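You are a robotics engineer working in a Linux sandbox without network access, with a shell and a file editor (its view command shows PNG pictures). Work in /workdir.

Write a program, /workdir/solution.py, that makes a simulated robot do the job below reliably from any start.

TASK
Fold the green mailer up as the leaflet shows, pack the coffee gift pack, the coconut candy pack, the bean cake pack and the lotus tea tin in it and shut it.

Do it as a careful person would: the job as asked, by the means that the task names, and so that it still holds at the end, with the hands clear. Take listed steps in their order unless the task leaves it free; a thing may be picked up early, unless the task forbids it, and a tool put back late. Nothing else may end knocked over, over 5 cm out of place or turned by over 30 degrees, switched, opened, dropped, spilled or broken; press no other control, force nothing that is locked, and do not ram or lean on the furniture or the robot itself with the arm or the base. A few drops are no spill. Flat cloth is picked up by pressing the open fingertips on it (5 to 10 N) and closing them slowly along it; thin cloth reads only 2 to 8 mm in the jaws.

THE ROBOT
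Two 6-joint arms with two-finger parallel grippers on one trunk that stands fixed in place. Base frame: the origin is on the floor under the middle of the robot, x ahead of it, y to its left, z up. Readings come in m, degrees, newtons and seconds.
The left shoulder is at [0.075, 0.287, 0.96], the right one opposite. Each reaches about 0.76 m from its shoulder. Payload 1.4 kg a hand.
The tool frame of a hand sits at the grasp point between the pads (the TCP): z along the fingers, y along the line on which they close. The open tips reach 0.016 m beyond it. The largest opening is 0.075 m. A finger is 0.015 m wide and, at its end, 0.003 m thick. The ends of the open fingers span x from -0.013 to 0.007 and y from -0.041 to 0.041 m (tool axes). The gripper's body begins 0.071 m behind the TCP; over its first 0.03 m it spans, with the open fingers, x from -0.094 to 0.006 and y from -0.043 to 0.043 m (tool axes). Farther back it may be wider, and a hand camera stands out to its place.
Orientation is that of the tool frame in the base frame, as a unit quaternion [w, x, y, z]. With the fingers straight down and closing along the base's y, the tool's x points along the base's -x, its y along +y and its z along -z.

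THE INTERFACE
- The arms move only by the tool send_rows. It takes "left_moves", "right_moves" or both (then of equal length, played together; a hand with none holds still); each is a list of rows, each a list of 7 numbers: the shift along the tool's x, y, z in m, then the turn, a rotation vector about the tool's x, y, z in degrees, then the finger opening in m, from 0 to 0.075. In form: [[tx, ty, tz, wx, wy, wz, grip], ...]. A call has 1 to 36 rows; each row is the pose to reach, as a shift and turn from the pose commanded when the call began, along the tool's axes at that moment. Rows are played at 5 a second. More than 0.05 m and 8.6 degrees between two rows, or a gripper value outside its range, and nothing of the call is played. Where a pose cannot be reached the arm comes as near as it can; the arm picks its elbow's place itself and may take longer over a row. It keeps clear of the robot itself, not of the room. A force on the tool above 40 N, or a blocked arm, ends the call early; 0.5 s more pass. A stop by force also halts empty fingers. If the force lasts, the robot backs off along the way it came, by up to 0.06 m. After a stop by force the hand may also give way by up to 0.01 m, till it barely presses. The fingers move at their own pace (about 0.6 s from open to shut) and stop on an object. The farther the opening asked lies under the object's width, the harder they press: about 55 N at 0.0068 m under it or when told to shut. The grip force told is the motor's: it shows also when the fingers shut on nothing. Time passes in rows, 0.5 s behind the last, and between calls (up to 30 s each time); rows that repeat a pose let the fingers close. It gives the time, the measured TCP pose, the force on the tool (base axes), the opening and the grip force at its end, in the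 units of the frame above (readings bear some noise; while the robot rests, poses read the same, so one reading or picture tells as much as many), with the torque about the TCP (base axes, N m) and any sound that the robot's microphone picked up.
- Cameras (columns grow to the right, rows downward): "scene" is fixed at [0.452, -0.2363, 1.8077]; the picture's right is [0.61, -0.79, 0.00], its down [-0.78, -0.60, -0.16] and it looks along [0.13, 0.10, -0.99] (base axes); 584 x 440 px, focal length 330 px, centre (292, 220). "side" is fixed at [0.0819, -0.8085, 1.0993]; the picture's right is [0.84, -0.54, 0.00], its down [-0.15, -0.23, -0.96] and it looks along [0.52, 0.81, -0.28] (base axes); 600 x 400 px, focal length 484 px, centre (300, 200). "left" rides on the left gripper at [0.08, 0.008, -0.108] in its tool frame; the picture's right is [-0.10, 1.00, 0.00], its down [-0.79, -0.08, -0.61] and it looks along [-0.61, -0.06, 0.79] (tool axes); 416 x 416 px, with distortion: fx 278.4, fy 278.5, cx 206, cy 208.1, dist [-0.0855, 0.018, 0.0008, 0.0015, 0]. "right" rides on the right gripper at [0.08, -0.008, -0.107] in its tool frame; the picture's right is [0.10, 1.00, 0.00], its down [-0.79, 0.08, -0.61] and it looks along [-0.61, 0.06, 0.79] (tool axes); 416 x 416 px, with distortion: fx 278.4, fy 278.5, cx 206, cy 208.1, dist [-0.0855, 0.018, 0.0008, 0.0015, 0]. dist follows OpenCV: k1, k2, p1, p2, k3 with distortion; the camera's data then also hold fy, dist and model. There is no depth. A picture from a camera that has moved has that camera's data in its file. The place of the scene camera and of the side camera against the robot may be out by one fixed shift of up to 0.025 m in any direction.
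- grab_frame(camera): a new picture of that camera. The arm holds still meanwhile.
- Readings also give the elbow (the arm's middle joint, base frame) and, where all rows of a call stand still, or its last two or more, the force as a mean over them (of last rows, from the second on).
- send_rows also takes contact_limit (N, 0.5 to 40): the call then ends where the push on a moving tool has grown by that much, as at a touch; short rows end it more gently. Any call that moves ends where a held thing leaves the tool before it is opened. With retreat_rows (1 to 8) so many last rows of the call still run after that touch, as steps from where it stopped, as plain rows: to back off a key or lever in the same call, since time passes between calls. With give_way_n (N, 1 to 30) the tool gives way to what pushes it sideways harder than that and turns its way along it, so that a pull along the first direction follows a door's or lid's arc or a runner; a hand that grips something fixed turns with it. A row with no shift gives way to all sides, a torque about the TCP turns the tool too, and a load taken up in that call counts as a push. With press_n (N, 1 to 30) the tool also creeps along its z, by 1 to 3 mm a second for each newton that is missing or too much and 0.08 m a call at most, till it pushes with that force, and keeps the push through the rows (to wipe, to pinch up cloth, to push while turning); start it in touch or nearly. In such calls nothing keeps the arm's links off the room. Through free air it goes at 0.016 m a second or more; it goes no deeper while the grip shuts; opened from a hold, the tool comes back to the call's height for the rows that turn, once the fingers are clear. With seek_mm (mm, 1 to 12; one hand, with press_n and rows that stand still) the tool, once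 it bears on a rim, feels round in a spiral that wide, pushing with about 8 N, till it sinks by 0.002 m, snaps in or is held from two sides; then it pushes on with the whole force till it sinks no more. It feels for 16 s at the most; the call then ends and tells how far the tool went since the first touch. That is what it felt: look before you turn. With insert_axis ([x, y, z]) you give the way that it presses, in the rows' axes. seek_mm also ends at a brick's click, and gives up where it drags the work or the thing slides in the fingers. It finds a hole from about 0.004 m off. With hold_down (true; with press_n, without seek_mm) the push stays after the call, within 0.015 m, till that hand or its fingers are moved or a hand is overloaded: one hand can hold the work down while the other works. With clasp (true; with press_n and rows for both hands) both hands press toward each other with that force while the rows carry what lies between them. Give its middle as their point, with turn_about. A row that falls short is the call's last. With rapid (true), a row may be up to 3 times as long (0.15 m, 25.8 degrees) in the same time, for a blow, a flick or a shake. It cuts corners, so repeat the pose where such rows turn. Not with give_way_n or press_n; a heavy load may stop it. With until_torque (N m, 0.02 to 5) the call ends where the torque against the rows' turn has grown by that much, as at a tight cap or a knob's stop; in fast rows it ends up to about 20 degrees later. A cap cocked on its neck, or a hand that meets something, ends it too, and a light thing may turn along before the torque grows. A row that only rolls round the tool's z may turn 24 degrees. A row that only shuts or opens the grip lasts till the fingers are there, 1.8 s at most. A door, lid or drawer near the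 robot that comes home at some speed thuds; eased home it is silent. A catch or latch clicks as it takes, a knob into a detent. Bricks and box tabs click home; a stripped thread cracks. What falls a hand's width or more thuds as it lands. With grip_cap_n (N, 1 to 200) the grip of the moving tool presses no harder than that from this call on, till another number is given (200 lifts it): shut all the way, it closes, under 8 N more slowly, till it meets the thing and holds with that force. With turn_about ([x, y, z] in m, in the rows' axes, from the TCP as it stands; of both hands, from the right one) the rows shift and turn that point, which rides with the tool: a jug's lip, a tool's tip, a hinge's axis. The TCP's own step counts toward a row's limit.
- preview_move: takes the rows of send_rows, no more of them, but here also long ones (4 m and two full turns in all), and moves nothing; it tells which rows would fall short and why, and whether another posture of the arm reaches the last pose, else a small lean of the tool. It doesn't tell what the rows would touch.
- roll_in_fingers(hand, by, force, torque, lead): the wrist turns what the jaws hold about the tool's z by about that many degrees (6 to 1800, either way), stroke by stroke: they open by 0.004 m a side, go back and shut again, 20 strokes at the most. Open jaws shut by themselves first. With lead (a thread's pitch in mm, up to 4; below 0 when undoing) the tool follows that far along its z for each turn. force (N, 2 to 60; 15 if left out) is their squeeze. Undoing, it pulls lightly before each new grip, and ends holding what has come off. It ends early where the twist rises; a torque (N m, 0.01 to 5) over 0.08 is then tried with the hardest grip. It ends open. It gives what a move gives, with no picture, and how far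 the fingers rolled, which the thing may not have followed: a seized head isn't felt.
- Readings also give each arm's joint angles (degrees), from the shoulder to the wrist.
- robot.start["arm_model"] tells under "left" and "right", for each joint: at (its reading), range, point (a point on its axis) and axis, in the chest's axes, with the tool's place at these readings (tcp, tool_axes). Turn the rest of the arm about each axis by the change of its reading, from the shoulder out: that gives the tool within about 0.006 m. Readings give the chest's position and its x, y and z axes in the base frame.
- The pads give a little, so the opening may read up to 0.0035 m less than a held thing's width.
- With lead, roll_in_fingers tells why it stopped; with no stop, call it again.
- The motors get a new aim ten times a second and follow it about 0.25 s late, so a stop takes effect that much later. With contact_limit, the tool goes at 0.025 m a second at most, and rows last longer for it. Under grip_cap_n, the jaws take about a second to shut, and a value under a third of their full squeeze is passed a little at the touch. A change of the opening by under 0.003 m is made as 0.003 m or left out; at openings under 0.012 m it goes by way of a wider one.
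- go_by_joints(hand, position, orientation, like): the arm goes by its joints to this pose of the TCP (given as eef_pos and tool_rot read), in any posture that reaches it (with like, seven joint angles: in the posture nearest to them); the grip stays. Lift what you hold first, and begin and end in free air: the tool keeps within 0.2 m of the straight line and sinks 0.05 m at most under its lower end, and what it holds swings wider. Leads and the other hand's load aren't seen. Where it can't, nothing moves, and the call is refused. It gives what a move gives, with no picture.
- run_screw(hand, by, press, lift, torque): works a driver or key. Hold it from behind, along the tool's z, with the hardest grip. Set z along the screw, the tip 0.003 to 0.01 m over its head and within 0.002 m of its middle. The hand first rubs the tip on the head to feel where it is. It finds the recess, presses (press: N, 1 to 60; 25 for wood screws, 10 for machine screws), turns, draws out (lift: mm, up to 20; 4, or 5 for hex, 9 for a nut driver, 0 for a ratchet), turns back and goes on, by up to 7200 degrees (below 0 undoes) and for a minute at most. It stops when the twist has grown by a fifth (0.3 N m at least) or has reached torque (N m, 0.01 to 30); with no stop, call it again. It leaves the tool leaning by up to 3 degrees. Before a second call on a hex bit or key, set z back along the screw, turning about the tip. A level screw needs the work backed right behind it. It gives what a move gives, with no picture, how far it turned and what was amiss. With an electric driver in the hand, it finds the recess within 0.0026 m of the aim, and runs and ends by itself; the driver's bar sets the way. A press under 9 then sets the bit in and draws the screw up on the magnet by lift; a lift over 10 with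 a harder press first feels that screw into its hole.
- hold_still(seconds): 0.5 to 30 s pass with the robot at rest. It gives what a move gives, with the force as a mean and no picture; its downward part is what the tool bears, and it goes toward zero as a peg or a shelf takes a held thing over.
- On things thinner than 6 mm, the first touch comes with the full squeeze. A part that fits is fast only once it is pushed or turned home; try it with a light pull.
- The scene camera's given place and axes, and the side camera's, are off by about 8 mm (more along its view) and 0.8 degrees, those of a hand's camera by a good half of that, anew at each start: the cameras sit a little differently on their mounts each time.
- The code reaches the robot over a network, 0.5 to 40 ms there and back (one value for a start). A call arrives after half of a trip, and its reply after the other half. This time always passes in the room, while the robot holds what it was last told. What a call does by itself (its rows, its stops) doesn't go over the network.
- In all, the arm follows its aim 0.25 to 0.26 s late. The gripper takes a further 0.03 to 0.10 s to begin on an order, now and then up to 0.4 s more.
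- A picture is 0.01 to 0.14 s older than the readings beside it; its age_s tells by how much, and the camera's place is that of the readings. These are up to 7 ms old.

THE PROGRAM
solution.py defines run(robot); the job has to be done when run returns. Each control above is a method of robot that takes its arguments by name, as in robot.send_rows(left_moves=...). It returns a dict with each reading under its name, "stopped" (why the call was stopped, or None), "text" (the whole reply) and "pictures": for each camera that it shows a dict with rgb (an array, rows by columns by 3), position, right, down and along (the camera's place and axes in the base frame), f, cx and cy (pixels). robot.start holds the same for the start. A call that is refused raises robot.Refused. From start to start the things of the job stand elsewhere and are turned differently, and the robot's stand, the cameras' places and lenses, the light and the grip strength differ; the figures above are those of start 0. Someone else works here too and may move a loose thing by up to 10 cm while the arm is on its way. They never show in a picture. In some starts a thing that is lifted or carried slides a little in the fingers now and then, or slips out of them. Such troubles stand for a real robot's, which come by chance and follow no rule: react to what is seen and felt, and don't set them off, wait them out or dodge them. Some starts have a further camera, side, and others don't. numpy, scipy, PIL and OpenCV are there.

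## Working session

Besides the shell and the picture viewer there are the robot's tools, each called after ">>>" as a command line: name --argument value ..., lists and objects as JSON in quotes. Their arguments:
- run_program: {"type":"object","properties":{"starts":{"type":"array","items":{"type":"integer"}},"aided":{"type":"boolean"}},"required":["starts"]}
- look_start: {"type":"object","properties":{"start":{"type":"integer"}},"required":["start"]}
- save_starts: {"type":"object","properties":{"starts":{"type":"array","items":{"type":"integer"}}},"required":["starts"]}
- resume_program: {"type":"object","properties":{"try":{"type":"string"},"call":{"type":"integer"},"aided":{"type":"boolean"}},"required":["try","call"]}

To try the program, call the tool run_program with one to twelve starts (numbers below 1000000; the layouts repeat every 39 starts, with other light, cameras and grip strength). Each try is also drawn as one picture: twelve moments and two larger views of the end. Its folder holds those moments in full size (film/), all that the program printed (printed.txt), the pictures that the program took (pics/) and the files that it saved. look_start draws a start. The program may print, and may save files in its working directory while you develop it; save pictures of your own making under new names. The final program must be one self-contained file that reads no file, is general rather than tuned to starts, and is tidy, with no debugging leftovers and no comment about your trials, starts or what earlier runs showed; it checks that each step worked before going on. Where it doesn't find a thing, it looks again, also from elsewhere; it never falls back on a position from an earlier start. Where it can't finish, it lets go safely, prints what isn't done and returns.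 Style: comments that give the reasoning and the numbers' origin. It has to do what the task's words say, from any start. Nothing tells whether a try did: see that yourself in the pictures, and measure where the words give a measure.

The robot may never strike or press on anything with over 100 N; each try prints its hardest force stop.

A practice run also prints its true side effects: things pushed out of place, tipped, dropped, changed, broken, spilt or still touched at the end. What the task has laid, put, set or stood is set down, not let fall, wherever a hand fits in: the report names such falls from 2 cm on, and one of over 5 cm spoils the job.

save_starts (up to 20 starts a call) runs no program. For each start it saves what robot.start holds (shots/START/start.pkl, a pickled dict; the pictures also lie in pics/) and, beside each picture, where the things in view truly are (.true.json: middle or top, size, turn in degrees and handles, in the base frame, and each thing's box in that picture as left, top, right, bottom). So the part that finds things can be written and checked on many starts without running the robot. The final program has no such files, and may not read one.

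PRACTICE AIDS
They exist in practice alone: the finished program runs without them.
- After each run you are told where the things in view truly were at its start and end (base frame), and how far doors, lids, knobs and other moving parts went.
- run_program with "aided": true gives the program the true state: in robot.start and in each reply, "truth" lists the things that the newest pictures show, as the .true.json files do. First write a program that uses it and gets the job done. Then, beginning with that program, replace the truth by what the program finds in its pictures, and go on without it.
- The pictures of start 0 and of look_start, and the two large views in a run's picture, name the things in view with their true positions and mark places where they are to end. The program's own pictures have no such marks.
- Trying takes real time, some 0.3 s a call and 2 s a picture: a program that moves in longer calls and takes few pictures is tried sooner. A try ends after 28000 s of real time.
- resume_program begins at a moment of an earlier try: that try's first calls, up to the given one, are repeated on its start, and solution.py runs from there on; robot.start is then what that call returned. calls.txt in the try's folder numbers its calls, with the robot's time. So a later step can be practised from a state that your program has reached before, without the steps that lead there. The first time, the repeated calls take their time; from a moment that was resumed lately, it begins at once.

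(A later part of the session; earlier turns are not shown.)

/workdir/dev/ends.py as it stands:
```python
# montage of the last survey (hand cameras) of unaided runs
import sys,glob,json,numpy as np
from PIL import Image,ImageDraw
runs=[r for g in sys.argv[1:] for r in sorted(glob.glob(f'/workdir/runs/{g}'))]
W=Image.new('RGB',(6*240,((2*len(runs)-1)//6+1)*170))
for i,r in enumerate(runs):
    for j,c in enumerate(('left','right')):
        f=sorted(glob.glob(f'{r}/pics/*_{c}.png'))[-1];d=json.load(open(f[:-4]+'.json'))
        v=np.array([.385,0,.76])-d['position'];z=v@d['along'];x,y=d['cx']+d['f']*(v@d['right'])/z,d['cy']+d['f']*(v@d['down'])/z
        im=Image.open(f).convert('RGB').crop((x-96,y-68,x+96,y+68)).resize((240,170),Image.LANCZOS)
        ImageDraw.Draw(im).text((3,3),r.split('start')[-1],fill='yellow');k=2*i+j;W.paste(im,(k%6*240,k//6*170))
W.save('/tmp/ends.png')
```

View /tmp/ends.png

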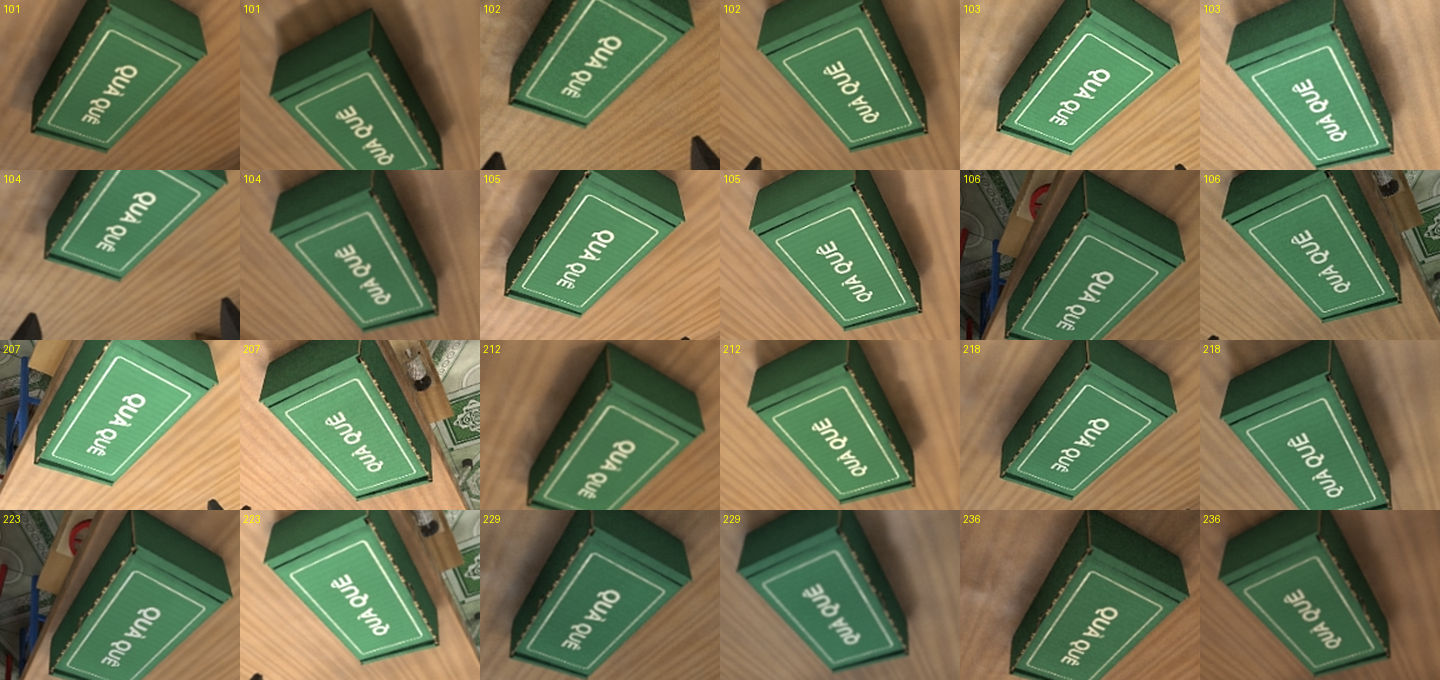

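>>> run_program --starts '[390,395,397,399,404,409,420,425]'

```text
start 390: the program ran to its end; ended at 844 s after 403 calls; force stops 0; side effects: none; picture: runs/104_start390/film.png
truly, at the start (base frame, m): green mailer middle [0.452, -0.025, 0.721], turned -86.0 degrees; coffee gift pack middle [0.447, 0.26, 0.731], turned -84.0 degrees; green mailer inside top [0.456, -0.025, 0.723], turned -86.0 degrees; coconut candy pack middle [0.455, -0.394, 0.729], turned -84.0 degrees; bean cake pack middle [0.568, 0.255, 0.729], turned -110.0 degrees; lotus tea tin middle [0.533, -0.375, 0.73], turned 12.0 degrees; table chilli sauce bottle middle [0.37, -0.8, 0.821], turned -160.0 degrees; green mailer left inner wall middle [0.437, 0.171, 0.721], turned to 0.0 degrees (shut 90.0, open 0.0); green mailer left wall top middle [0.439, 0.139, 0.721], turned to 0.0 degrees (shut 90.0, open 0.0)
truly, at the end (base frame, m): green mailer middle [0.377, -0.007, 0.721], turned -92.0 degrees; coffee gift pack middle [0.386, 0.053, 0.734], turned -7.0 degrees; green mailer inside top [0.381, -0.007, 0.723], turned -92.0 degrees; coconut candy pack middle [0.38, -0.072, 0.732], turned 0.0 degrees; bean cake pack middle [0.358, -0.007, 0.732], turned -90.0 degrees; lotus tea tin middle [0.404, -0.013, 0.733], turned 10.0 degrees; table chilli sauce bottle flip cap middle [0.37, -0.8, 0.907], turned to -0.0 degrees (shut 0.0, open 150.0); table chilli sauce bottle middle [0.37, -0.8, 0.821], turned -160.0 degrees; green mailer right wall top middle [0.373, -0.107, 0.78], turned to 80.5 degrees (shut 90.0, open 0.0); green mailer right front ear middle [0.341, -0.106, 0.75], turned to 89.5 degrees (shut 90.0, open 0.0); green mailer right outer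 wall middle [0.373, -0.11, 0.751], turned to 89.6 degrees (shut 90.0, open 0.0); green mailer left wall top middle [0.381, 0.093, 0.78], turned to 80.4 degrees (shut 90.0, open 0.0); green mailer left front ear middle [0.349, 0.094, 0.75], turned to 89.5 degrees (shut 90.0, open 0.0); green mailer right inner wall middle [0.374, -0.103, 0.752], turned to 98.7 degrees (shut 90.0, open 0.0); green mailer right lid wing middle [0.374, -0.099, 0.756], turned to 89.7 degrees (shut 90.0, open 0.0); green mailer left outer wall middle [0.381, 0.096, 0.751], turned to 89.6 degrees (shut 90.0, open 0.0)
truly, parts that move: green mailer left inner wall turns from 90 (shut) to 0 (open) degrees: 0 at the start, 0 to 119.1 on the way, 98.8 at the end; green mailer left wall top turns from 90 (shut) to 0 (open) degrees: 0 at the start, 0 to 98.2 on the way, 80.4 at the end; green mailer right inner wall turns from 90 (shut) to 0 (open) degrees: 0 at the start, -0.1 to 115.9 on the way, 98.7 at the end; green mailer right front ear turns from 90 (shut) to 0 (open) degrees: -0 at the start, -27.5 to 168.3 on the way, 89.5 at the end; green mailer right wall top turns from 90 (shut) to 0 (open) degrees: 0 at the start, -0.1 to 95.2 on the way, 80.5 at the end; green mailer right outer wall turns from 90 (shut) to 0 (open) degrees: -0 at the start, -0 to 90.6 on the way, 89.6 at the end; table chilli sauce bottle flip cap turns from 0 (shut) to 150 (open) degrees: -0 at the start, -0 to -0 on the way, -0 at the end; green mailer left outer wall turns from 90 (shut) to 0 (open) degrees: -0 at the start, -0 to 90.4 on the way, 89.6 at the end
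The mailer is folded, packed and shut.

start 395: the program ran to its end; ended at 882 s after 433 calls; force stops 0; side effects: none; picture: runs/104_start395/film.png
truly, at the start (base frame, m): green mailer middle [0.439, 0.023, 0.721], turned -64.0 degrees; coffee gift pack middle [0.327, 0.364, 0.731], turned -81.0 degrees; green mailer inside top [0.442, 0.025, 0.723], turned -64.0 degrees; coconut candy pack middle [0.353, -0.316, 0.729], turned -79.0 degrees; bean cake pack middle [0.47, 0.358, 0.729], turned -108.0 degrees; lotus tea tin middle [0.425, -0.31, 0.73], turned 7.0 degrees; green mailer left inner wall middle [0.352, 0.199, 0.721], turned to 0.0 degrees (shut 90.0, open 0.0); green mailer left wall top middle [0.366, 0.171, 0.721], turned to 0.0 degrees (shut 90.0, open 0.0); green mailer left outer wall middle [0.38, 0.142, 0.721], turned to -0.0 degrees (shut 90.0, open 0.0); green mailer left back ear middle [0.459, 0.172, 0.721], turned to 0.0 degrees (shut 90.0, open 0.0); green mailer right front ear middle [0.418, -0.126, 0.721], turned to -0.0 degrees (shut 90.0, open 0.0); green mailer front wall middle [0.362, -0.015, 0.721], turned to 0.0 degrees (shut 90.0, open 0.0); green mailer left front ear middle [0.308, 0.098, 0.721], turned to -0.0 degrees (shut 90.0, open 0.0); green mailer left lid wing middle [0.542, 0.199, 0.721], turned to 0.0 degrees (shut 90.0, open 0.0); green mailer right outer wall middle [0.497, -0.096, 0.721], turned to -0.0 degrees (shut 90.0, open 0.0); green mailer right wall top middle [0.511, -0.125, 0.721], turned to 0.0 degrees (shut 90.0, open 0.0)
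truly, at the end (base frame, m): green mailer middle [0.379, -0.011, 0.721], turned -93.0 degrees; coffee gift pack middle [0.388, 0.048, 0.734], turned -8.0 degrees; green mailer inside top [0.383, -0.011, 0.723], turned -93.0 degrees; coconut candy pack middle [0.383, -0.075, 0.732], turned 1.0 degrees; bean cake pack middle [0.361, -0.013, 0.732], turned -92.0 degrees; lotus tea tin middle [0.407, -0.016, 0.733], turned 8.0 degrees; table chilli sauce bottle middle [0.27, -0.7, 0.821], turned -160.0 degrees; longan basket middle [0.01, -0.78, 0.771], turned 0.0 degrees; green mailer left wall top middle [0.383, 0.089, 0.78], turned to 85.8 degrees (shut 90.0, open 0.0); green mailer right wall top middle [0.375, -0.111, 0.78], turned to 81.2 degrees (shut 90.0, open 0.0); green mailer left front ear middle [0.351, 0.09, 0.75], turned to 89.5 degrees (shut 90.0, open 0.0); green mailer right front ear middle [0.343, -0.11, 0.75], turned to 89.5 degrees (shut 90.0, open 0.0); green mailer left outer wall middle [0.384, 0.092, 0.751], turned to 89.5 degrees (shut 90.0, open 0.0); green mailer right outer wall middle [0.374, -0.114, 0.751], turned to 89.6 degrees (shut 90.0, open 0.0); green mailer left inner wall middle [0.383, 0.085, 0.751], turned to 93.4 degrees (shut 90.0, open 0.0); green mailer left lid wing middle [0.383, 0.081, 0.756], turned to 89.0 degrees (shut 90.0, open 0.0)
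truly, parts that move: green mailer left inner wall turns from 90 (shut) to 0 (open) degrees: 0 at the start, -0.1 to 109.4 on the way, 93.4 at the end; green mailer left wall top turns from 90 (shut) to 0 (open) degrees: 0 at the start, -0.1 to 97.8 on the way, 85.8 at the end; green mailer left outer wall turns from 90 (shut) to 0 (open) degrees: -0 at the start, -0 to 90.6 on the way, 89.5 at the end; green mailer left back ear turns from 90 (shut) to 0 (open) degrees: 0 at the start, -19.9 to 166.8 on the way, 89.5 at the end; green mailer right front ear turns from 90 (shut) to 0 (open) degrees: -0 at the start, -10.8 to 169.5 on the way, 89.5 at the end; green mailer front wall turns from 90 (shut) to 0 (open) degrees: 0 at the start, 0 to 149.1 on the way, 89.1 at the end; green mailer left front ear turns from 90 (shut) to 0 (open) degrees: -0 at the start, -27.1 to 168.7 on the way, 89.5 at the end; green mailer left lid wing turns from 90 (shut) to 0 (open) degrees: 0 at the start, -1.4 to 169.2 on the way, 89 at the end
The mailer is folded, packed and shut.

start 397: the program ran to its end; ended at 902 s after 441 calls; force stops 0; side effects: none; picture: runs/104_start397/film.png
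truly, at the start (base frame, m): green mailer middle [0.45, -0.168, 0.721], turned -56.0 degrees; coffee gift pack middle [0.393, 0.234, 0.731], turned -69.0 degrees; green mailer inside top [0.453, -0.166, 0.723], turned -56.0 degrees; coconut candy pack middle [0.365, -0.387, 0.729], turned -77.0 degrees; bean cake pack middle [0.503, 0.254, 0.729], turned -108.0 degrees; lotus tea tin middle [0.489, -0.414, 0.73], turned -4.0 degrees; green mailer left inner wall middle [0.338, -0.006, 0.721], turned to 0.0 degrees (shut 90.0, open 0.0); green mailer left wall top middle [0.356, -0.032, 0.721], turned to 0.0 degrees (shut 90.0, open 0.0); green mailer left outer wall middle [0.374, -0.059, 0.721], turned to -0.0 degrees (shut 90.0, open 0.0); green mailer left back ear middle [0.448, -0.017, 0.721], turned to 0.0 degrees (shut 90.0, open 0.0); green mailer left front ear middle [0.309, -0.113, 0.721], turned to -0.0 degrees (shut 90.0, open 0.0); green mailer front wall middle [0.379, -0.216, 0.721], turned to 0.0 degrees (shut 90.0, open 0.0); green mailer left lid wing middle [0.526, 0.022, 0.721], turned to 0.0 degrees (shut 90.0, open 0.0); green mailer right front ear middle [0.451, -0.318, 0.721], turned to -0.0 degrees (shut 90.0, open 0.0); green mailer back wall middle [0.52, -0.119, 0.721], turned to -0.0 degrees (shut 90.0, open 0.0); green mailer right outer wall middle [0.525, -0.277, 0.721], turned to -0.0 degrees (shut 90.0, open 0.0)
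truly, at the end (base frame, m): green mailer middle [0.373, -0.002, 0.721], turned -94.0 degrees; coffee gift pack middle [0.385, 0.057, 0.734], turned -10.0 degrees; green mailer inside top [0.377, -0.002, 0.723], turned -94.0 degrees; coconut candy pack middle [0.374, -0.068, 0.732], turned 1.0 degrees; bean cake pack middle [0.353, -0.006, 0.732], turned -96.0 degrees; lotus tea tin middle [0.401, -0.011, 0.733], turned -5.0 degrees; table chilli sauce bottle flip cap middle [0.32, -0.8, 0.907], turned to -0.0 degrees (shut 0.0, open 150.0); table chilli sauce bottle middle [0.32, -0.8, 0.821], turned -160.0 degrees; green mailer right wall top middle [0.366, -0.102, 0.78], turned to 83.6 degrees (shut 90.0, open 0.0); green mailer left wall top middle [0.38, 0.098, 0.78], turned to 79.7 degrees (shut 90.0, open 0.0); green mailer left front ear middle [0.348, 0.1, 0.75], turned to 89.5 degrees (shut 90.0, open 0.0); green mailer right front ear middle [0.334, -0.1, 0.75], turned to 89.5 degrees (shut 90.0, open 0.0); green mailer right outer wall middle [0.366, -0.105, 0.751], turned to 89.6 degrees (shut 90.0, open 0.0); green mailer left outer wall middle [0.38, 0.101, 0.751], turned to 89.6 degrees (shut 90.0, open 0.0); green mailer right inner wall middle [0.366, -0.098, 0.752], turned to 95.6 degrees (shut 90.0, open 0.0)
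truly, parts that move: green mailer left inner wall turns from 90 (shut) to 0 (open) degrees: 0 at the start, 0 to 119.2 on the way, 99.5 at the end; green mailer left wall top turns from 90 (shut) to 0 (open) degrees: 0 at the start, 0 to 98.1 on the way, 79.7 at the end; green mailer left outer wall turns from 90 (shut) to 0 (open) degrees: -0 at the start, -0 to 90.5 on the way, 89.6 at the end; green mailer left back ear turns from 90 (shut) to 0 (open) degrees: 0 at the start, -22.9 to 163 on the way, 89.5 at the end; green mailer left front ear turns from 90 (shut) to 0 (open) degrees: -0 at the start, -12.5 to 167.2 on the way, 89.5 at the end; green mailer front wall turns from 90 (shut) to 0 (open) degrees: 0 at the start, 0 to 150.2 on the way, 89.1 at the end; green mailer left lid wing turns from 90 (shut) to 0 (open) degrees: 0 at the start, -13.5 to 169.8 on the way, 90.3 at the end; green mailer right front ear turns from 90 (shut) to 0 (open) degrees: -0 at the start, -29.3 to 170.5 on the way, 89.5 at the end
Setback: the coffee gift pack slipped out of the fingers.
The mailer is folded, packed and shut.

start 399: the program ran to its end; ended at 883 s after 430 calls; force stops 0; side effects: none; picture: runs/104_start399/film.png
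truly, at the start (base frame, m): green mailer middle [0.36, 0.017, 0.721], turned -73.0 degrees; coffee gift pack middle [0.335, 0.316, 0.731], turned -89.0 degrees; green mailer inside top [0.364, 0.018, 0.723], turned -73.0 degrees; coconut candy pack middle [0.348, -0.378, 0.729], turned -113.0 degrees; bean cake pack middle [0.453, 0.277, 0.729], turned -89.0 degrees; lotus tea tin middle [0.455, -0.338, 0.73], turned -8.0 degrees; green mailer left back ear middle [0.405, 0.16, 0.721], turned to 0.0 degrees (shut 90.0, open 0.0); green mailer left outer wall middle [0.322, 0.144, 0.721], turned to -0.0 degrees (shut 90.0, open 0.0); green mailer left wall top middle [0.313, 0.175, 0.721], turned to 0.0 degrees (shut 90.0, open 0.0); green mailer left inner wall middle [0.304, 0.205, 0.721], turned to 0.0 degrees (shut 90.0, open 0.0); green mailer back wall middle [0.442, 0.041, 0.721], turned to -0.0 degrees (shut 90.0, open 0.0); green mailer left lid wing middle [0.491, 0.174, 0.721], turned to 0.0 degrees (shut 90.0, open 0.0); green mailer left front ear middle [0.244, 0.112, 0.721], turned to -0.0 degrees (shut 90.0, open 0.0); green mailer lid middle [0.523, 0.065, 0.721], turned to -0.0 degrees (shut 90.0, open 0.0); green mailer front wall middle [0.279, -0.008, 0.721], turned to 0.0 degrees (shut 90.0, open 0.0); green mailer right front ear middle [0.315, -0.127, 0.721], turned to -0.0 degrees (shut 90.0, open 0.0)
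truly, at the end (base frame, m): green mailer middle [0.371, -0.01, 0.721], turned -94.0 degrees; coffee gift pack middle [0.382, 0.048, 0.734], turned 169.0 degrees; green mailer inside top [0.374, -0.01, 0.723], turned -94.0 degrees; coconut candy pack middle [0.374, -0.072, 0.732], turned 178.0 degrees; bean cake pack middle [0.353, -0.011, 0.732], turned -93.0 degrees; lotus tea tin middle [0.398, -0.017, 0.733], turned -12.0 degrees; table chilli sauce bottle flip cap middle [0.27, -0.75, 0.907], turned to -0.0 degrees (shut 0.0, open 150.0); table chilli sauce bottle middle [0.27, -0.75, 0.821], turned -160.0 degrees; green mailer right wall top middle [0.363, -0.11, 0.78], turned to 79.1 degrees (shut 90.0, open 0.0); green mailer right front ear middle [0.332, -0.108, 0.75], turned to 89.5 degrees (shut 90.0, open 0.0); green mailer right outer wall middle [0.363, -0.113, 0.751], turned to 89.6 degrees (shut 90.0, open 0.0); green mailer left wall top middle [0.378, 0.09, 0.78], turned to 82.9 degrees (shut 90.0, open 0.0); green mailer right inner wall middle [0.364, -0.106, 0.752], turned to 100.0 degrees (shut 90.0, open 0.0); green mailer left front ear middle [0.346, 0.092, 0.75], turned to 89.5 degrees (shut 90.0, open 0.0); green mailer right lid wing middle [0.364, -0.102, 0.756], turned to 90.2 degrees (shut 90.0, open 0.0); green mailer right back ear middle [0.394, -0.112, 0.749], turned to 89.5 degrees (shut 90.0, open 0.0)
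truly, parts that move: green mailer left back ear turns from 90 (shut) to 0 (open) degrees: 0 at the start, -21.9 to 158.8 on the way, 89.5 at the end; green mailer left outer wall turns from 90 (shut) to 0 (open) degrees: -0 at the start, -0 to 90.5 on the way, 89.6 at the end; green mailer left wall top turns from 90 (shut) to 0 (open) degrees: 0 at the start, 0 to 98.8 on the way, 82.9 at the end; green mailer left inner wall turns from 90 (shut) to 0 (open) degrees: 0 at the start, 0 to 109.1 on the way, 96.3 at the end; green mailer back wall turns from 90 (shut) to 0 (open) degrees: -0 at the start, -0 to 146.2 on the way, 91.1 at the end; green mailer left lid wing turns from 90 (shut) to 0 (open) degrees: 0 at the start, -13.4 to 167.2 on the way, 89 at the end; green mailer left front ear turns from 90 (shut) to 0 (open) degrees: -0 at the start, -11.8 to 167.7 on the way, 89.5 at the end; green mailer lid turns from 90 (shut) to 0 (open) degrees: -0 at the start, -11.9 to 91.3 on the way, 91.3 at the end
The mailer is folded, packed and shut.

start 404: the program ran to its end; ended at 884 s after 415 calls; force stops 0; side effects: none; picture: runs/104_start404/film.png
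truly, at the start (base frame, m): green mailer middle [0.28, -0.048, 0.721], turned -82.0 degrees; coffee gift pack middle [0.275, 0.26, 0.731], turned -74.0 degrees; green mailer inside top [0.284, -0.048, 0.723], turned -82.0 degrees; coconut candy pack middle [0.288, -0.347, 0.729], turned -82.0 degrees; bean cake pack middle [0.39, 0.299, 0.729], turned -100.0 degrees; lotus tea tin middle [0.387, -0.379, 0.73], turned -24.0 degrees; green mailer left back ear middle [0.347, 0.087, 0.721], turned to 0.0 degrees (shut 90.0, open 0.0); green mailer left outer wall middle [0.262, 0.083, 0.721], turned to -0.0 degrees (shut 90.0, open 0.0); green mailer left wall top middle [0.258, 0.115, 0.721], turned to 0.0 degrees (shut 90.0, open 0.0); green mailer right inner wall middle [0.307, -0.243, 0.721], turned to 0.0 degrees (shut 90.0, open 0.0); green mailer left lid wing middle [0.434, 0.087, 0.721], turned to 0.0 degrees (shut 90.0, open 0.0); green mailer left inner wall middle [0.254, 0.146, 0.721], turned to 0.0 degrees (shut 90.0, open 0.0); green mailer back wall middle [0.365, -0.037, 0.721], turned to -0.0 degrees (shut 90.0, open 0.0); green mailer right wall top middle [0.302, -0.212, 0.721], turned to 0.0 degrees (shut 90.0, open 0.0); green mailer right back ear middle [0.38, -0.161, 0.721], turned to 0.0 degrees (shut 90.0, open 0.0); green mailer right outer wall middle [0.298, -0.18, 0.721], turned to -0.0 degrees (shut 90.0, open 0.0)
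truly, at the end (base frame, m): green mailer middle [0.393, 0.0, 0.721], turned -91.0 degrees; coffee gift pack middle [0.405, 0.06, 0.734], turned -7.0 degrees; green mailer inside top [0.397, 0.0, 0.723], turned -91.0 degrees; coconut candy pack middle [0.401, -0.063, 0.732], turned 6.0 degrees; bean cake pack middle [0.378, -0.002, 0.732], turned -90.0 degrees; lotus tea tin middle [0.419, -0.004, 0.733], turned -39.0 degrees; table chilli sauce bottle middle [0.22, -0.75, 0.821], turned -160.0 degrees; green mailer left wall top middle [0.395, 0.1, 0.78], turned to 81.7 degrees (shut 90.0, open 0.0); green mailer left front ear middle [0.363, 0.101, 0.75], turned to 89.5 degrees (shut 90.0, open 0.0); green mailer right wall top middle [0.392, -0.1, 0.78], turned to 83.2 degrees (shut 90.0, open 0.0); green mailer right front ear middle [0.36, -0.099, 0.75], turned to 89.5 degrees (shut 90.0, open 0.0); green mailer left outer wall middle [0.395, 0.104, 0.751], turned to 89.6 degrees (shut 90.0, open 0.0); green mailer right outer wall middle [0.392, -0.103, 0.751], turned to 89.6 degrees (shut 90.0, open 0.0); green mailer left inner wall middle [0.395, 0.097, 0.752], turned to 97.5 degrees (shut 90.0, open 0.0)
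truly, parts that move: green mailer left back ear turns from 90 (shut) to 0 (open) degrees: 0 at the start, -21.9 to 163.4 on the way, 89.5 at the end; green mailer left outer wall turns from 90 (shut) to 0 (open) degrees: -0 at the start, -0 to 90.5 on the way, 89.6 at the end; green mailer left wall top turns from 90 (shut) to 0 (open) degrees: 0 at the start, 0 to 98.4 on the way, 81.7 at the end; green mailer right inner wall turns from 90 (shut) to 0 (open) degrees: 0 at the start, 0 to 116.6 on the way, 96 at the end; green mailer left lid wing turns from 90 (shut) to 0 (open) degrees: 0 at the start, -15.3 to 170.8 on the way, 89 at the end; green mailer left inner wall turns from 90 (shut) to 0 (open) degrees: 0 at the start, 0 to 114.4 on the way, 97.5 at the end; green mailer back wall turns from 90 (shut) to 0 (open) degrees: -0 at the start, -0 to 146 on the way, 91.3 at the end; green mailer right wall top turns from 90 (shut) to 0 (open) degrees: 0 at the start, 0 to 97.8 on the way, 83.2 at the end
The mailer is folded, packed and shut.

start 409: the program ran to its end; ended at 849 s after 415 calls; force stops 0; side effects: none; picture: runs/104_start409/film.png
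truly, at the start (base frame, m): green mailer middle [0.372, -0.105, 0.721], turned -69.0 degrees; coffee gift pack middle [0.343, 0.313, 0.731], turned -73.0 degrees; green mailer inside top [0.375, -0.103, 0.723], turned -69.0 degrees; coconut candy pack middle [0.336, -0.35, 0.729], turned -109.0 degrees; bean cake pack middle [0.471, 0.273, 0.729], turned -108.0 degrees; lotus tea tin middle [0.448, -0.377, 0.73], turned -3.0 degrees; green mailer right front ear middle [0.337, -0.251, 0.721], turned to -0.0 degrees (shut 90.0, open 0.0); green mailer right outer wall middle [0.418, -0.229, 0.721], turned to -0.0 degrees (shut 90.0, open 0.0); green mailer front wall middle [0.292, -0.135, 0.721], turned to 0.0 degrees (shut 90.0, open 0.0); green mailer right wall top middle [0.43, -0.259, 0.721], turned to 0.0 degrees (shut 90.0, open 0.0); green mailer right inner wall middle [0.441, -0.289, 0.721], turned to 0.0 degrees (shut 90.0, open 0.0); green mailer right back ear middle [0.494, -0.192, 0.721], turned to 0.0 degrees (shut 90.0, open 0.0); green mailer back wall middle [0.452, -0.074, 0.721], turned to -0.0 degrees (shut 90.0, open 0.0); green mailer left inner wall middle [0.302, 0.079, 0.721], turned to 0.0 degrees (shut 90.0, open 0.0); green mailer left wall top middle [0.313, 0.05, 0.721], turned to 0.0 degrees (shut 90.0, open 0.0); green mailer left outer wall middle [0.325, 0.019, 0.721], turned to -0.0 degrees (shut 90.0, open 0.0)
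truly, at the end (base frame, m): green mailer middle [0.38, -0.004, 0.721], turned -94.0 degrees; coffee gift pack middle [0.389, 0.057, 0.734], turned -10.0 degrees; green mailer inside top [0.383, -0.005, 0.723], turned -94.0 degrees; coconut candy pack middle [0.384, -0.069, 0.732], turned -178.0 degrees; bean cake pack middle [0.358, -0.005, 0.732], turned -94.0 degrees; lotus tea tin middle [0.405, -0.011, 0.733], turned -6.0 degrees; table chilli sauce bottle flip cap middle [0.27, -0.75, 0.907], turned to -0.0 degrees (shut 0.0, open 150.0); table chilli sauce bottle middle [0.27, -0.75, 0.821], turned -160.0 degrees; green mailer right wall top middle [0.373, -0.104, 0.78], turned to 79.3 degrees (shut 90.0, open 0.0); green mailer left wall top middle [0.386, 0.096, 0.78], turned to 82.9 degrees (shut 90.0, open 0.0); green mailer right front ear middle [0.341, -0.102, 0.75], turned to 89.5 degrees (shut 90.0, open 0.0); green mailer left front ear middle [0.354, 0.098, 0.75], turned to 89.5 degrees (shut 90.0, open 0.0); green mailer right outer wall middle [0.372, -0.108, 0.751], turned to 89.6 degrees (shut 90.0, open 0.0); green mailer right inner wall middle [0.373, -0.1, 0.752], turned to 99.8 degrees (shut 90.0, open 0.0); green mailer left outer wall middle [0.387, 0.099, 0.751], turned to 89.6 degrees (shut 90.0, open 0.0); green mailer right lid wing middle [0.373, -0.096, 0.756], turned to 90.2 degrees (shut 90.0, open 0.0)
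truly, parts that move: green mailer right front ear turns from 90 (shut) to 0 (open) degrees: -0 at the start, -27.3 to 169.2 on the way, 89.5 at the end; green mailer right outer wall turns from 90 (shut) to 0 (open) degrees: -0 at the start, -0 to 90.5 on the way, 89.6 at the end; green mailer front wall turns from 90 (shut) to 0 (open) degrees: 0 at the start, 0 to 149.2 on the way, 89.1 at the end; green mailer right wall top turns from 90 (shut) to 0 (open) degrees: 0 at the start, 0 to 82 on the way, 79.3 at the end; green mailer right inner wall turns from 90 (shut) to 0 (open) degrees: 0 at the start, 0 to 119.2 on the way, 99.8 at the end; green mailer right back ear turns from 90 (shut) to 0 (open) degrees: 0 at the start, -21.9 to 163.7 on the way, 89.5 at the end; green mailer back wall turns from 90 (shut) to 0 (open) degrees: -0 at the start, -0 to 146.3 on the way, 91.3 at the end; green mailer left inner wall turns from 90 (shut) to 0 (open) degrees: 0 at the start, 0 to 119.3 on the way, 96.3 at the end
The mailer is folded, packed and shut.

start 420: the program ran to its end; ended at 871 s after 409 calls; force stops 0; side effects: none; picture: runs/104_start420/film.png
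truly, at the start (base frame, m): green mailer middle [0.322, 0.068, 0.721], turned -74.0 degrees; coffee gift pack middle [0.28, 0.34, 0.731], turned -86.0 degrees; green mailer inside top [0.326, 0.069, 0.723], turned -74.0 degrees; coconut candy pack middle [0.301, -0.31, 0.729], turned -105.0 degrees; bean cake pack middle [0.401, 0.324, 0.729], turned -66.0 degrees; lotus tea tin middle [0.387, -0.326, 0.73], turned -6.0 degrees; green mailer right front ear middle [0.275, -0.075, 0.721], turned to -0.0 degrees (shut 90.0, open 0.0); green mailer left back ear middle [0.369, 0.211, 0.721], turned to 0.0 degrees (shut 90.0, open 0.0); green mailer right outer wall middle [0.358, -0.059, 0.721], turned to -0.0 degrees (shut 90.0, open 0.0); green mailer left outer wall middle [0.286, 0.196, 0.721], turned to -0.0 degrees (shut 90.0, open 0.0); green mailer right wall top middle [0.367, -0.09, 0.721], turned to 0.0 degrees (shut 90.0, open 0.0); green mailer left wall top middle [0.277, 0.227, 0.721], turned to 0.0 degrees (shut 90.0, open 0.0); green mailer front wall middle [0.24, 0.045, 0.721], turned to 0.0 degrees (shut 90.0, open 0.0); green mailer right inner wall middle [0.376, -0.121, 0.721], turned to 0.0 degrees (shut 90.0, open 0.0); green mailer left inner wall middle [0.268, 0.257, 0.721], turned to 0.0 degrees (shut 90.0, open 0.0); green mailer left lid wing middle [0.455, 0.224, 0.721], turned to 0.0 degrees (shut 90.0, open 0.0)
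truly, at the end (base frame, m): green mailer middle [0.386, 0.006, 0.721], turned -92.0 degrees; coffee gift pack middle [0.393, 0.065, 0.734], turned 179.0 degrees; green mailer inside top [0.39, 0.006, 0.723], turned -92.0 degrees; coconut candy pack middle [0.386, -0.06, 0.732], turned 179.0 degrees; bean cake pack middle [0.368, 0.003, 0.732], turned -91.0 degrees; lotus tea tin middle [0.411, -0.002, 0.733], turned 23.0 degrees; table chilli sauce bottle flip cap middle [0.22, -0.7, 0.907], turned to -0.0 degrees (shut 0.0, open 150.0); table chilli sauce bottle middle [0.22, -0.7, 0.821], turned -160.0 degrees; green mailer left wall top middle [0.389, 0.106, 0.78], turned to 87.0 degrees (shut 90.0, open 0.0); green mailer left front ear middle [0.357, 0.107, 0.75], turned to 89.5 degrees (shut 90.0, open 0.0); tea tray middle [0.42, -0.81, 0.752], turned 0.0 degrees; green mailer left outer wall middle [0.389, 0.109, 0.751], turned to 89.5 degrees (shut 90.0, open 0.0); green mailer right wall top middle [0.383, -0.095, 0.78], turned to 86.3 degrees (shut 90.0, open 0.0); green mailer left inner wall middle [0.389, 0.102, 0.751], turned to 92.3 degrees (shut 90.0, open 0.0); green mailer left lid wing middle [0.389, 0.098, 0.756], turned to 89.0 degrees (shut 90.0, open 0.0); green mailer right front ear middle [0.351, -0.093, 0.75], turned to 89.5 degrees (shut 90.0, open 0.0)
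truly, parts that move: green mailer right front ear turns from 90 (shut) to 0 (open) degrees: -0 at the start, -11 to 167.7 on the way, 89.5 at the end; green mailer left back ear turns from 90 (shut) to 0 (open) degrees: 0 at the start, -19.7 to 166.9 on the way, 89.5 at the end; green mailer right outer wall turns from 90 (shut) to 0 (open) degrees: -0 at the start, -0 to 90.5 on the way, 89.5 at the end; green mailer left outer wall turns from 90 (shut) to 0 (open) degrees: -0 at the start, -0 to 90.6 on the way, 89.5 at the end; green mailer right wall top turns from 90 (shut) to 0 (open) degrees: 0 at the start, 0 to 98.9 on the way, 86.3 at the end; green mailer left wall top turns from 90 (shut) to 0 (open) degrees: 0 at the start, 0 to 97.9 on the way, 87 at the end; green mailer front wall turns from 90 (shut) to 0 (open) degrees: 0 at the start, 0 to 149.3 on the way, 89.1 at the end; green mailer right inner wall turns from 90 (shut) to 0 (open) degrees: 0 at the start, 0 to 119.3 on the way, 93 at the end
The mailer is folded, packed and shut.

start 425: the program ran to its end; ended at 941 s after 464 calls; force stops 0; side effects: none; picture: runs/104_start425/film.png
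truly, at the start (base frame, m): green mailer middle [0.366, 0.021, 0.721], turned -103.0 degrees; coffee gift pack middle [0.331, 0.301, 0.731], turned -93.0 degrees; green mailer inside top [0.37, 0.02, 0.723], turned -103.0 degrees; coconut candy pack middle [0.343, -0.335, 0.729], turned -86.0 degrees; bean cake pack middle [0.447, 0.288, 0.729], turned -93.0 degrees; lotus tea tin middle [0.463, -0.368, 0.73], turned -4.0 degrees; green mailer left outer wall middle [0.395, 0.15, 0.721], turned to -0.0 degrees (shut 90.0, open 0.0); green mailer right inner wall middle [0.323, -0.171, 0.721], turned to 0.0 degrees (shut 90.0, open 0.0); green mailer right wall top middle [0.33, -0.14, 0.721], turned to 0.0 degrees (shut 90.0, open 0.0); green mailer left wall top middle [0.402, 0.181, 0.721], turned to 0.0 degrees (shut 90.0, open 0.0); green mailer left front ear middle [0.311, 0.161, 0.721], turned to -0.0 degrees (shut 90.0, open 0.0); green mailer right outer wall middle [0.337, -0.109, 0.721], turned to -0.0 degrees (shut 90.0, open 0.0); green mailer left inner wall middle [0.409, 0.212, 0.721], turned to 0.0 degrees (shut 90.0, open 0.0); green mailer right back ear middle [0.42, -0.12, 0.721], turned to 0.0 degrees (shut 90.0, open 0.0); green mailer left back ear middle [0.475, 0.124, 0.721], turned to 0.0 degrees (shut 90.0, open 0.0); green mailer front wall middle [0.283, 0.039, 0.721], turned to 0.0 degrees (shut 90.0, open 0.0)
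truly, at the end (base frame, m): green mailer middle [0.381, 0.003, 0.721], turned -91.0 degrees; coffee gift pack middle [0.391, 0.062, 0.734], turned 173.0 degrees; green mailer inside top [0.385, 0.003, 0.723], turned -91.0 degrees; coconut candy pack middle [0.387, -0.063, 0.732], turned 2.0 degrees; bean cake pack middle [0.365, 0.002, 0.732], turned -91.0 degrees; lotus tea tin middle [0.406, -0.002, 0.733], turned -8.0 degrees; table chilli sauce bottle flip cap middle [0.27, -0.75, 0.907], turned to -0.0 degrees (shut 0.0, open 150.0); table chilli sauce bottle middle [0.27, -0.75, 0.821], turned -160.0 degrees; green mailer right wall top middle [0.378, -0.097, 0.78], turned to 80.7 degrees (shut 90.0, open 0.0); green mailer right front ear middle [0.347, -0.096, 0.75], turned to 89.5 degrees (shut 90.0, open 0.0); green mailer right outer wall middle [0.378, -0.1, 0.751], turned to 89.6 degrees (shut 90.0, open 0.0); green mailer left wall top middle [0.383, 0.103, 0.78], turned to 80.6 degrees (shut 90.0, open 0.0); green mailer left front ear middle [0.351, 0.104, 0.75], turned to 89.5 degrees (shut 90.0, open 0.0); green mailer right inner wall middle [0.379, -0.093, 0.752], turned to 98.5 degrees (shut 90.0, open 0.0); green mailer right lid wing middle [0.379, -0.089, 0.756], turned to 90.8 degrees (shut 90.0, open 0.0)
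truly, parts that move: green mailer left outer wall turns from 90 (shut) to 0 (open) degrees: -0 at the start, -0 to 90.5 on the way, 89.6 at the end; green mailer right inner wall turns from 90 (shut) to 0 (open) degrees: 0 at the start, 0 to 109 on the way, 98.5 at the end; green mailer right wall top turns from 90 (shut) to 0 (open) degrees: 0 at the start, 0 to 97.9 on the way, 80.7 at the end; green mailer left wall top turns from 90 (shut) to 0 (open) degrees: 0 at the start, 0 to 98.9 on the way, 80.6 at the end; green mailer left front ear turns from 90 (shut) to 0 (open) degrees: -0 at the start, -11.1 to 168.5 on the way, 89.5 at the end; green mailer right outer wall turns from 90 (shut) to 0 (open) degrees: -0 at the start, -0 to 90.6 on the way, 89.6 at the end; green mailer left inner wall turns from 90 (shut) to 0 (open) degrees: 0 at the start, 0 to 110.7 on the way, 98.5 at the end; green mailer right back ear turns from 90 (shut) to 0 (open) degrees: 0 at the start, -19.6 to 167.1 on the way, 89.5 at the end
Setback: the coconut candy pack slipped out of the fingers.
Setback: the coconut candy pack slipped out of the fingers.
The mailer is folded, packed and shut.
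```

```bash
cd /workdir && cmp solution.py dev/final_103.py && echo same && python3 -m py_compile solution.py && wc -l solution.py && python3 dev/ends.py '104_*' && ls -la /tmp/ends.png && ls -d runs/104_*
```

```text
same
2292 solution.py
-rw-r--r-- 1 agent agent 915294 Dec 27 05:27 /tmp/ends.png
runs/104_start390
runs/104_start395
runs/104_start397
runs/104_start399
runs/104_start404
runs/104_start409
runs/104_start420
runs/104_start425
```

View /tmp/ends.png

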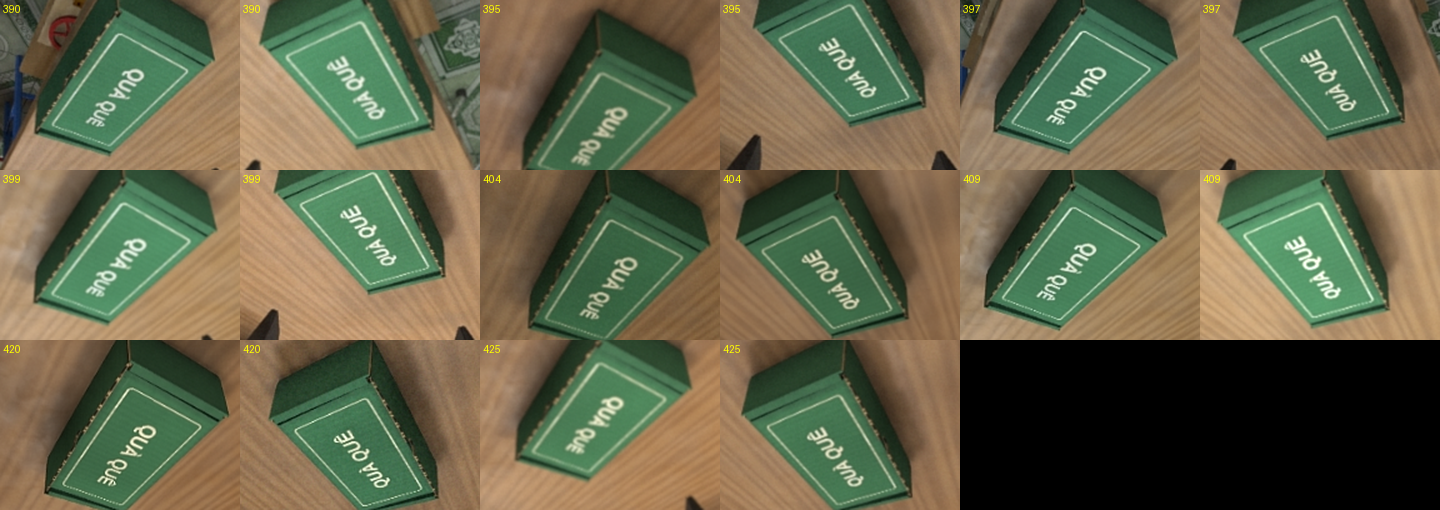

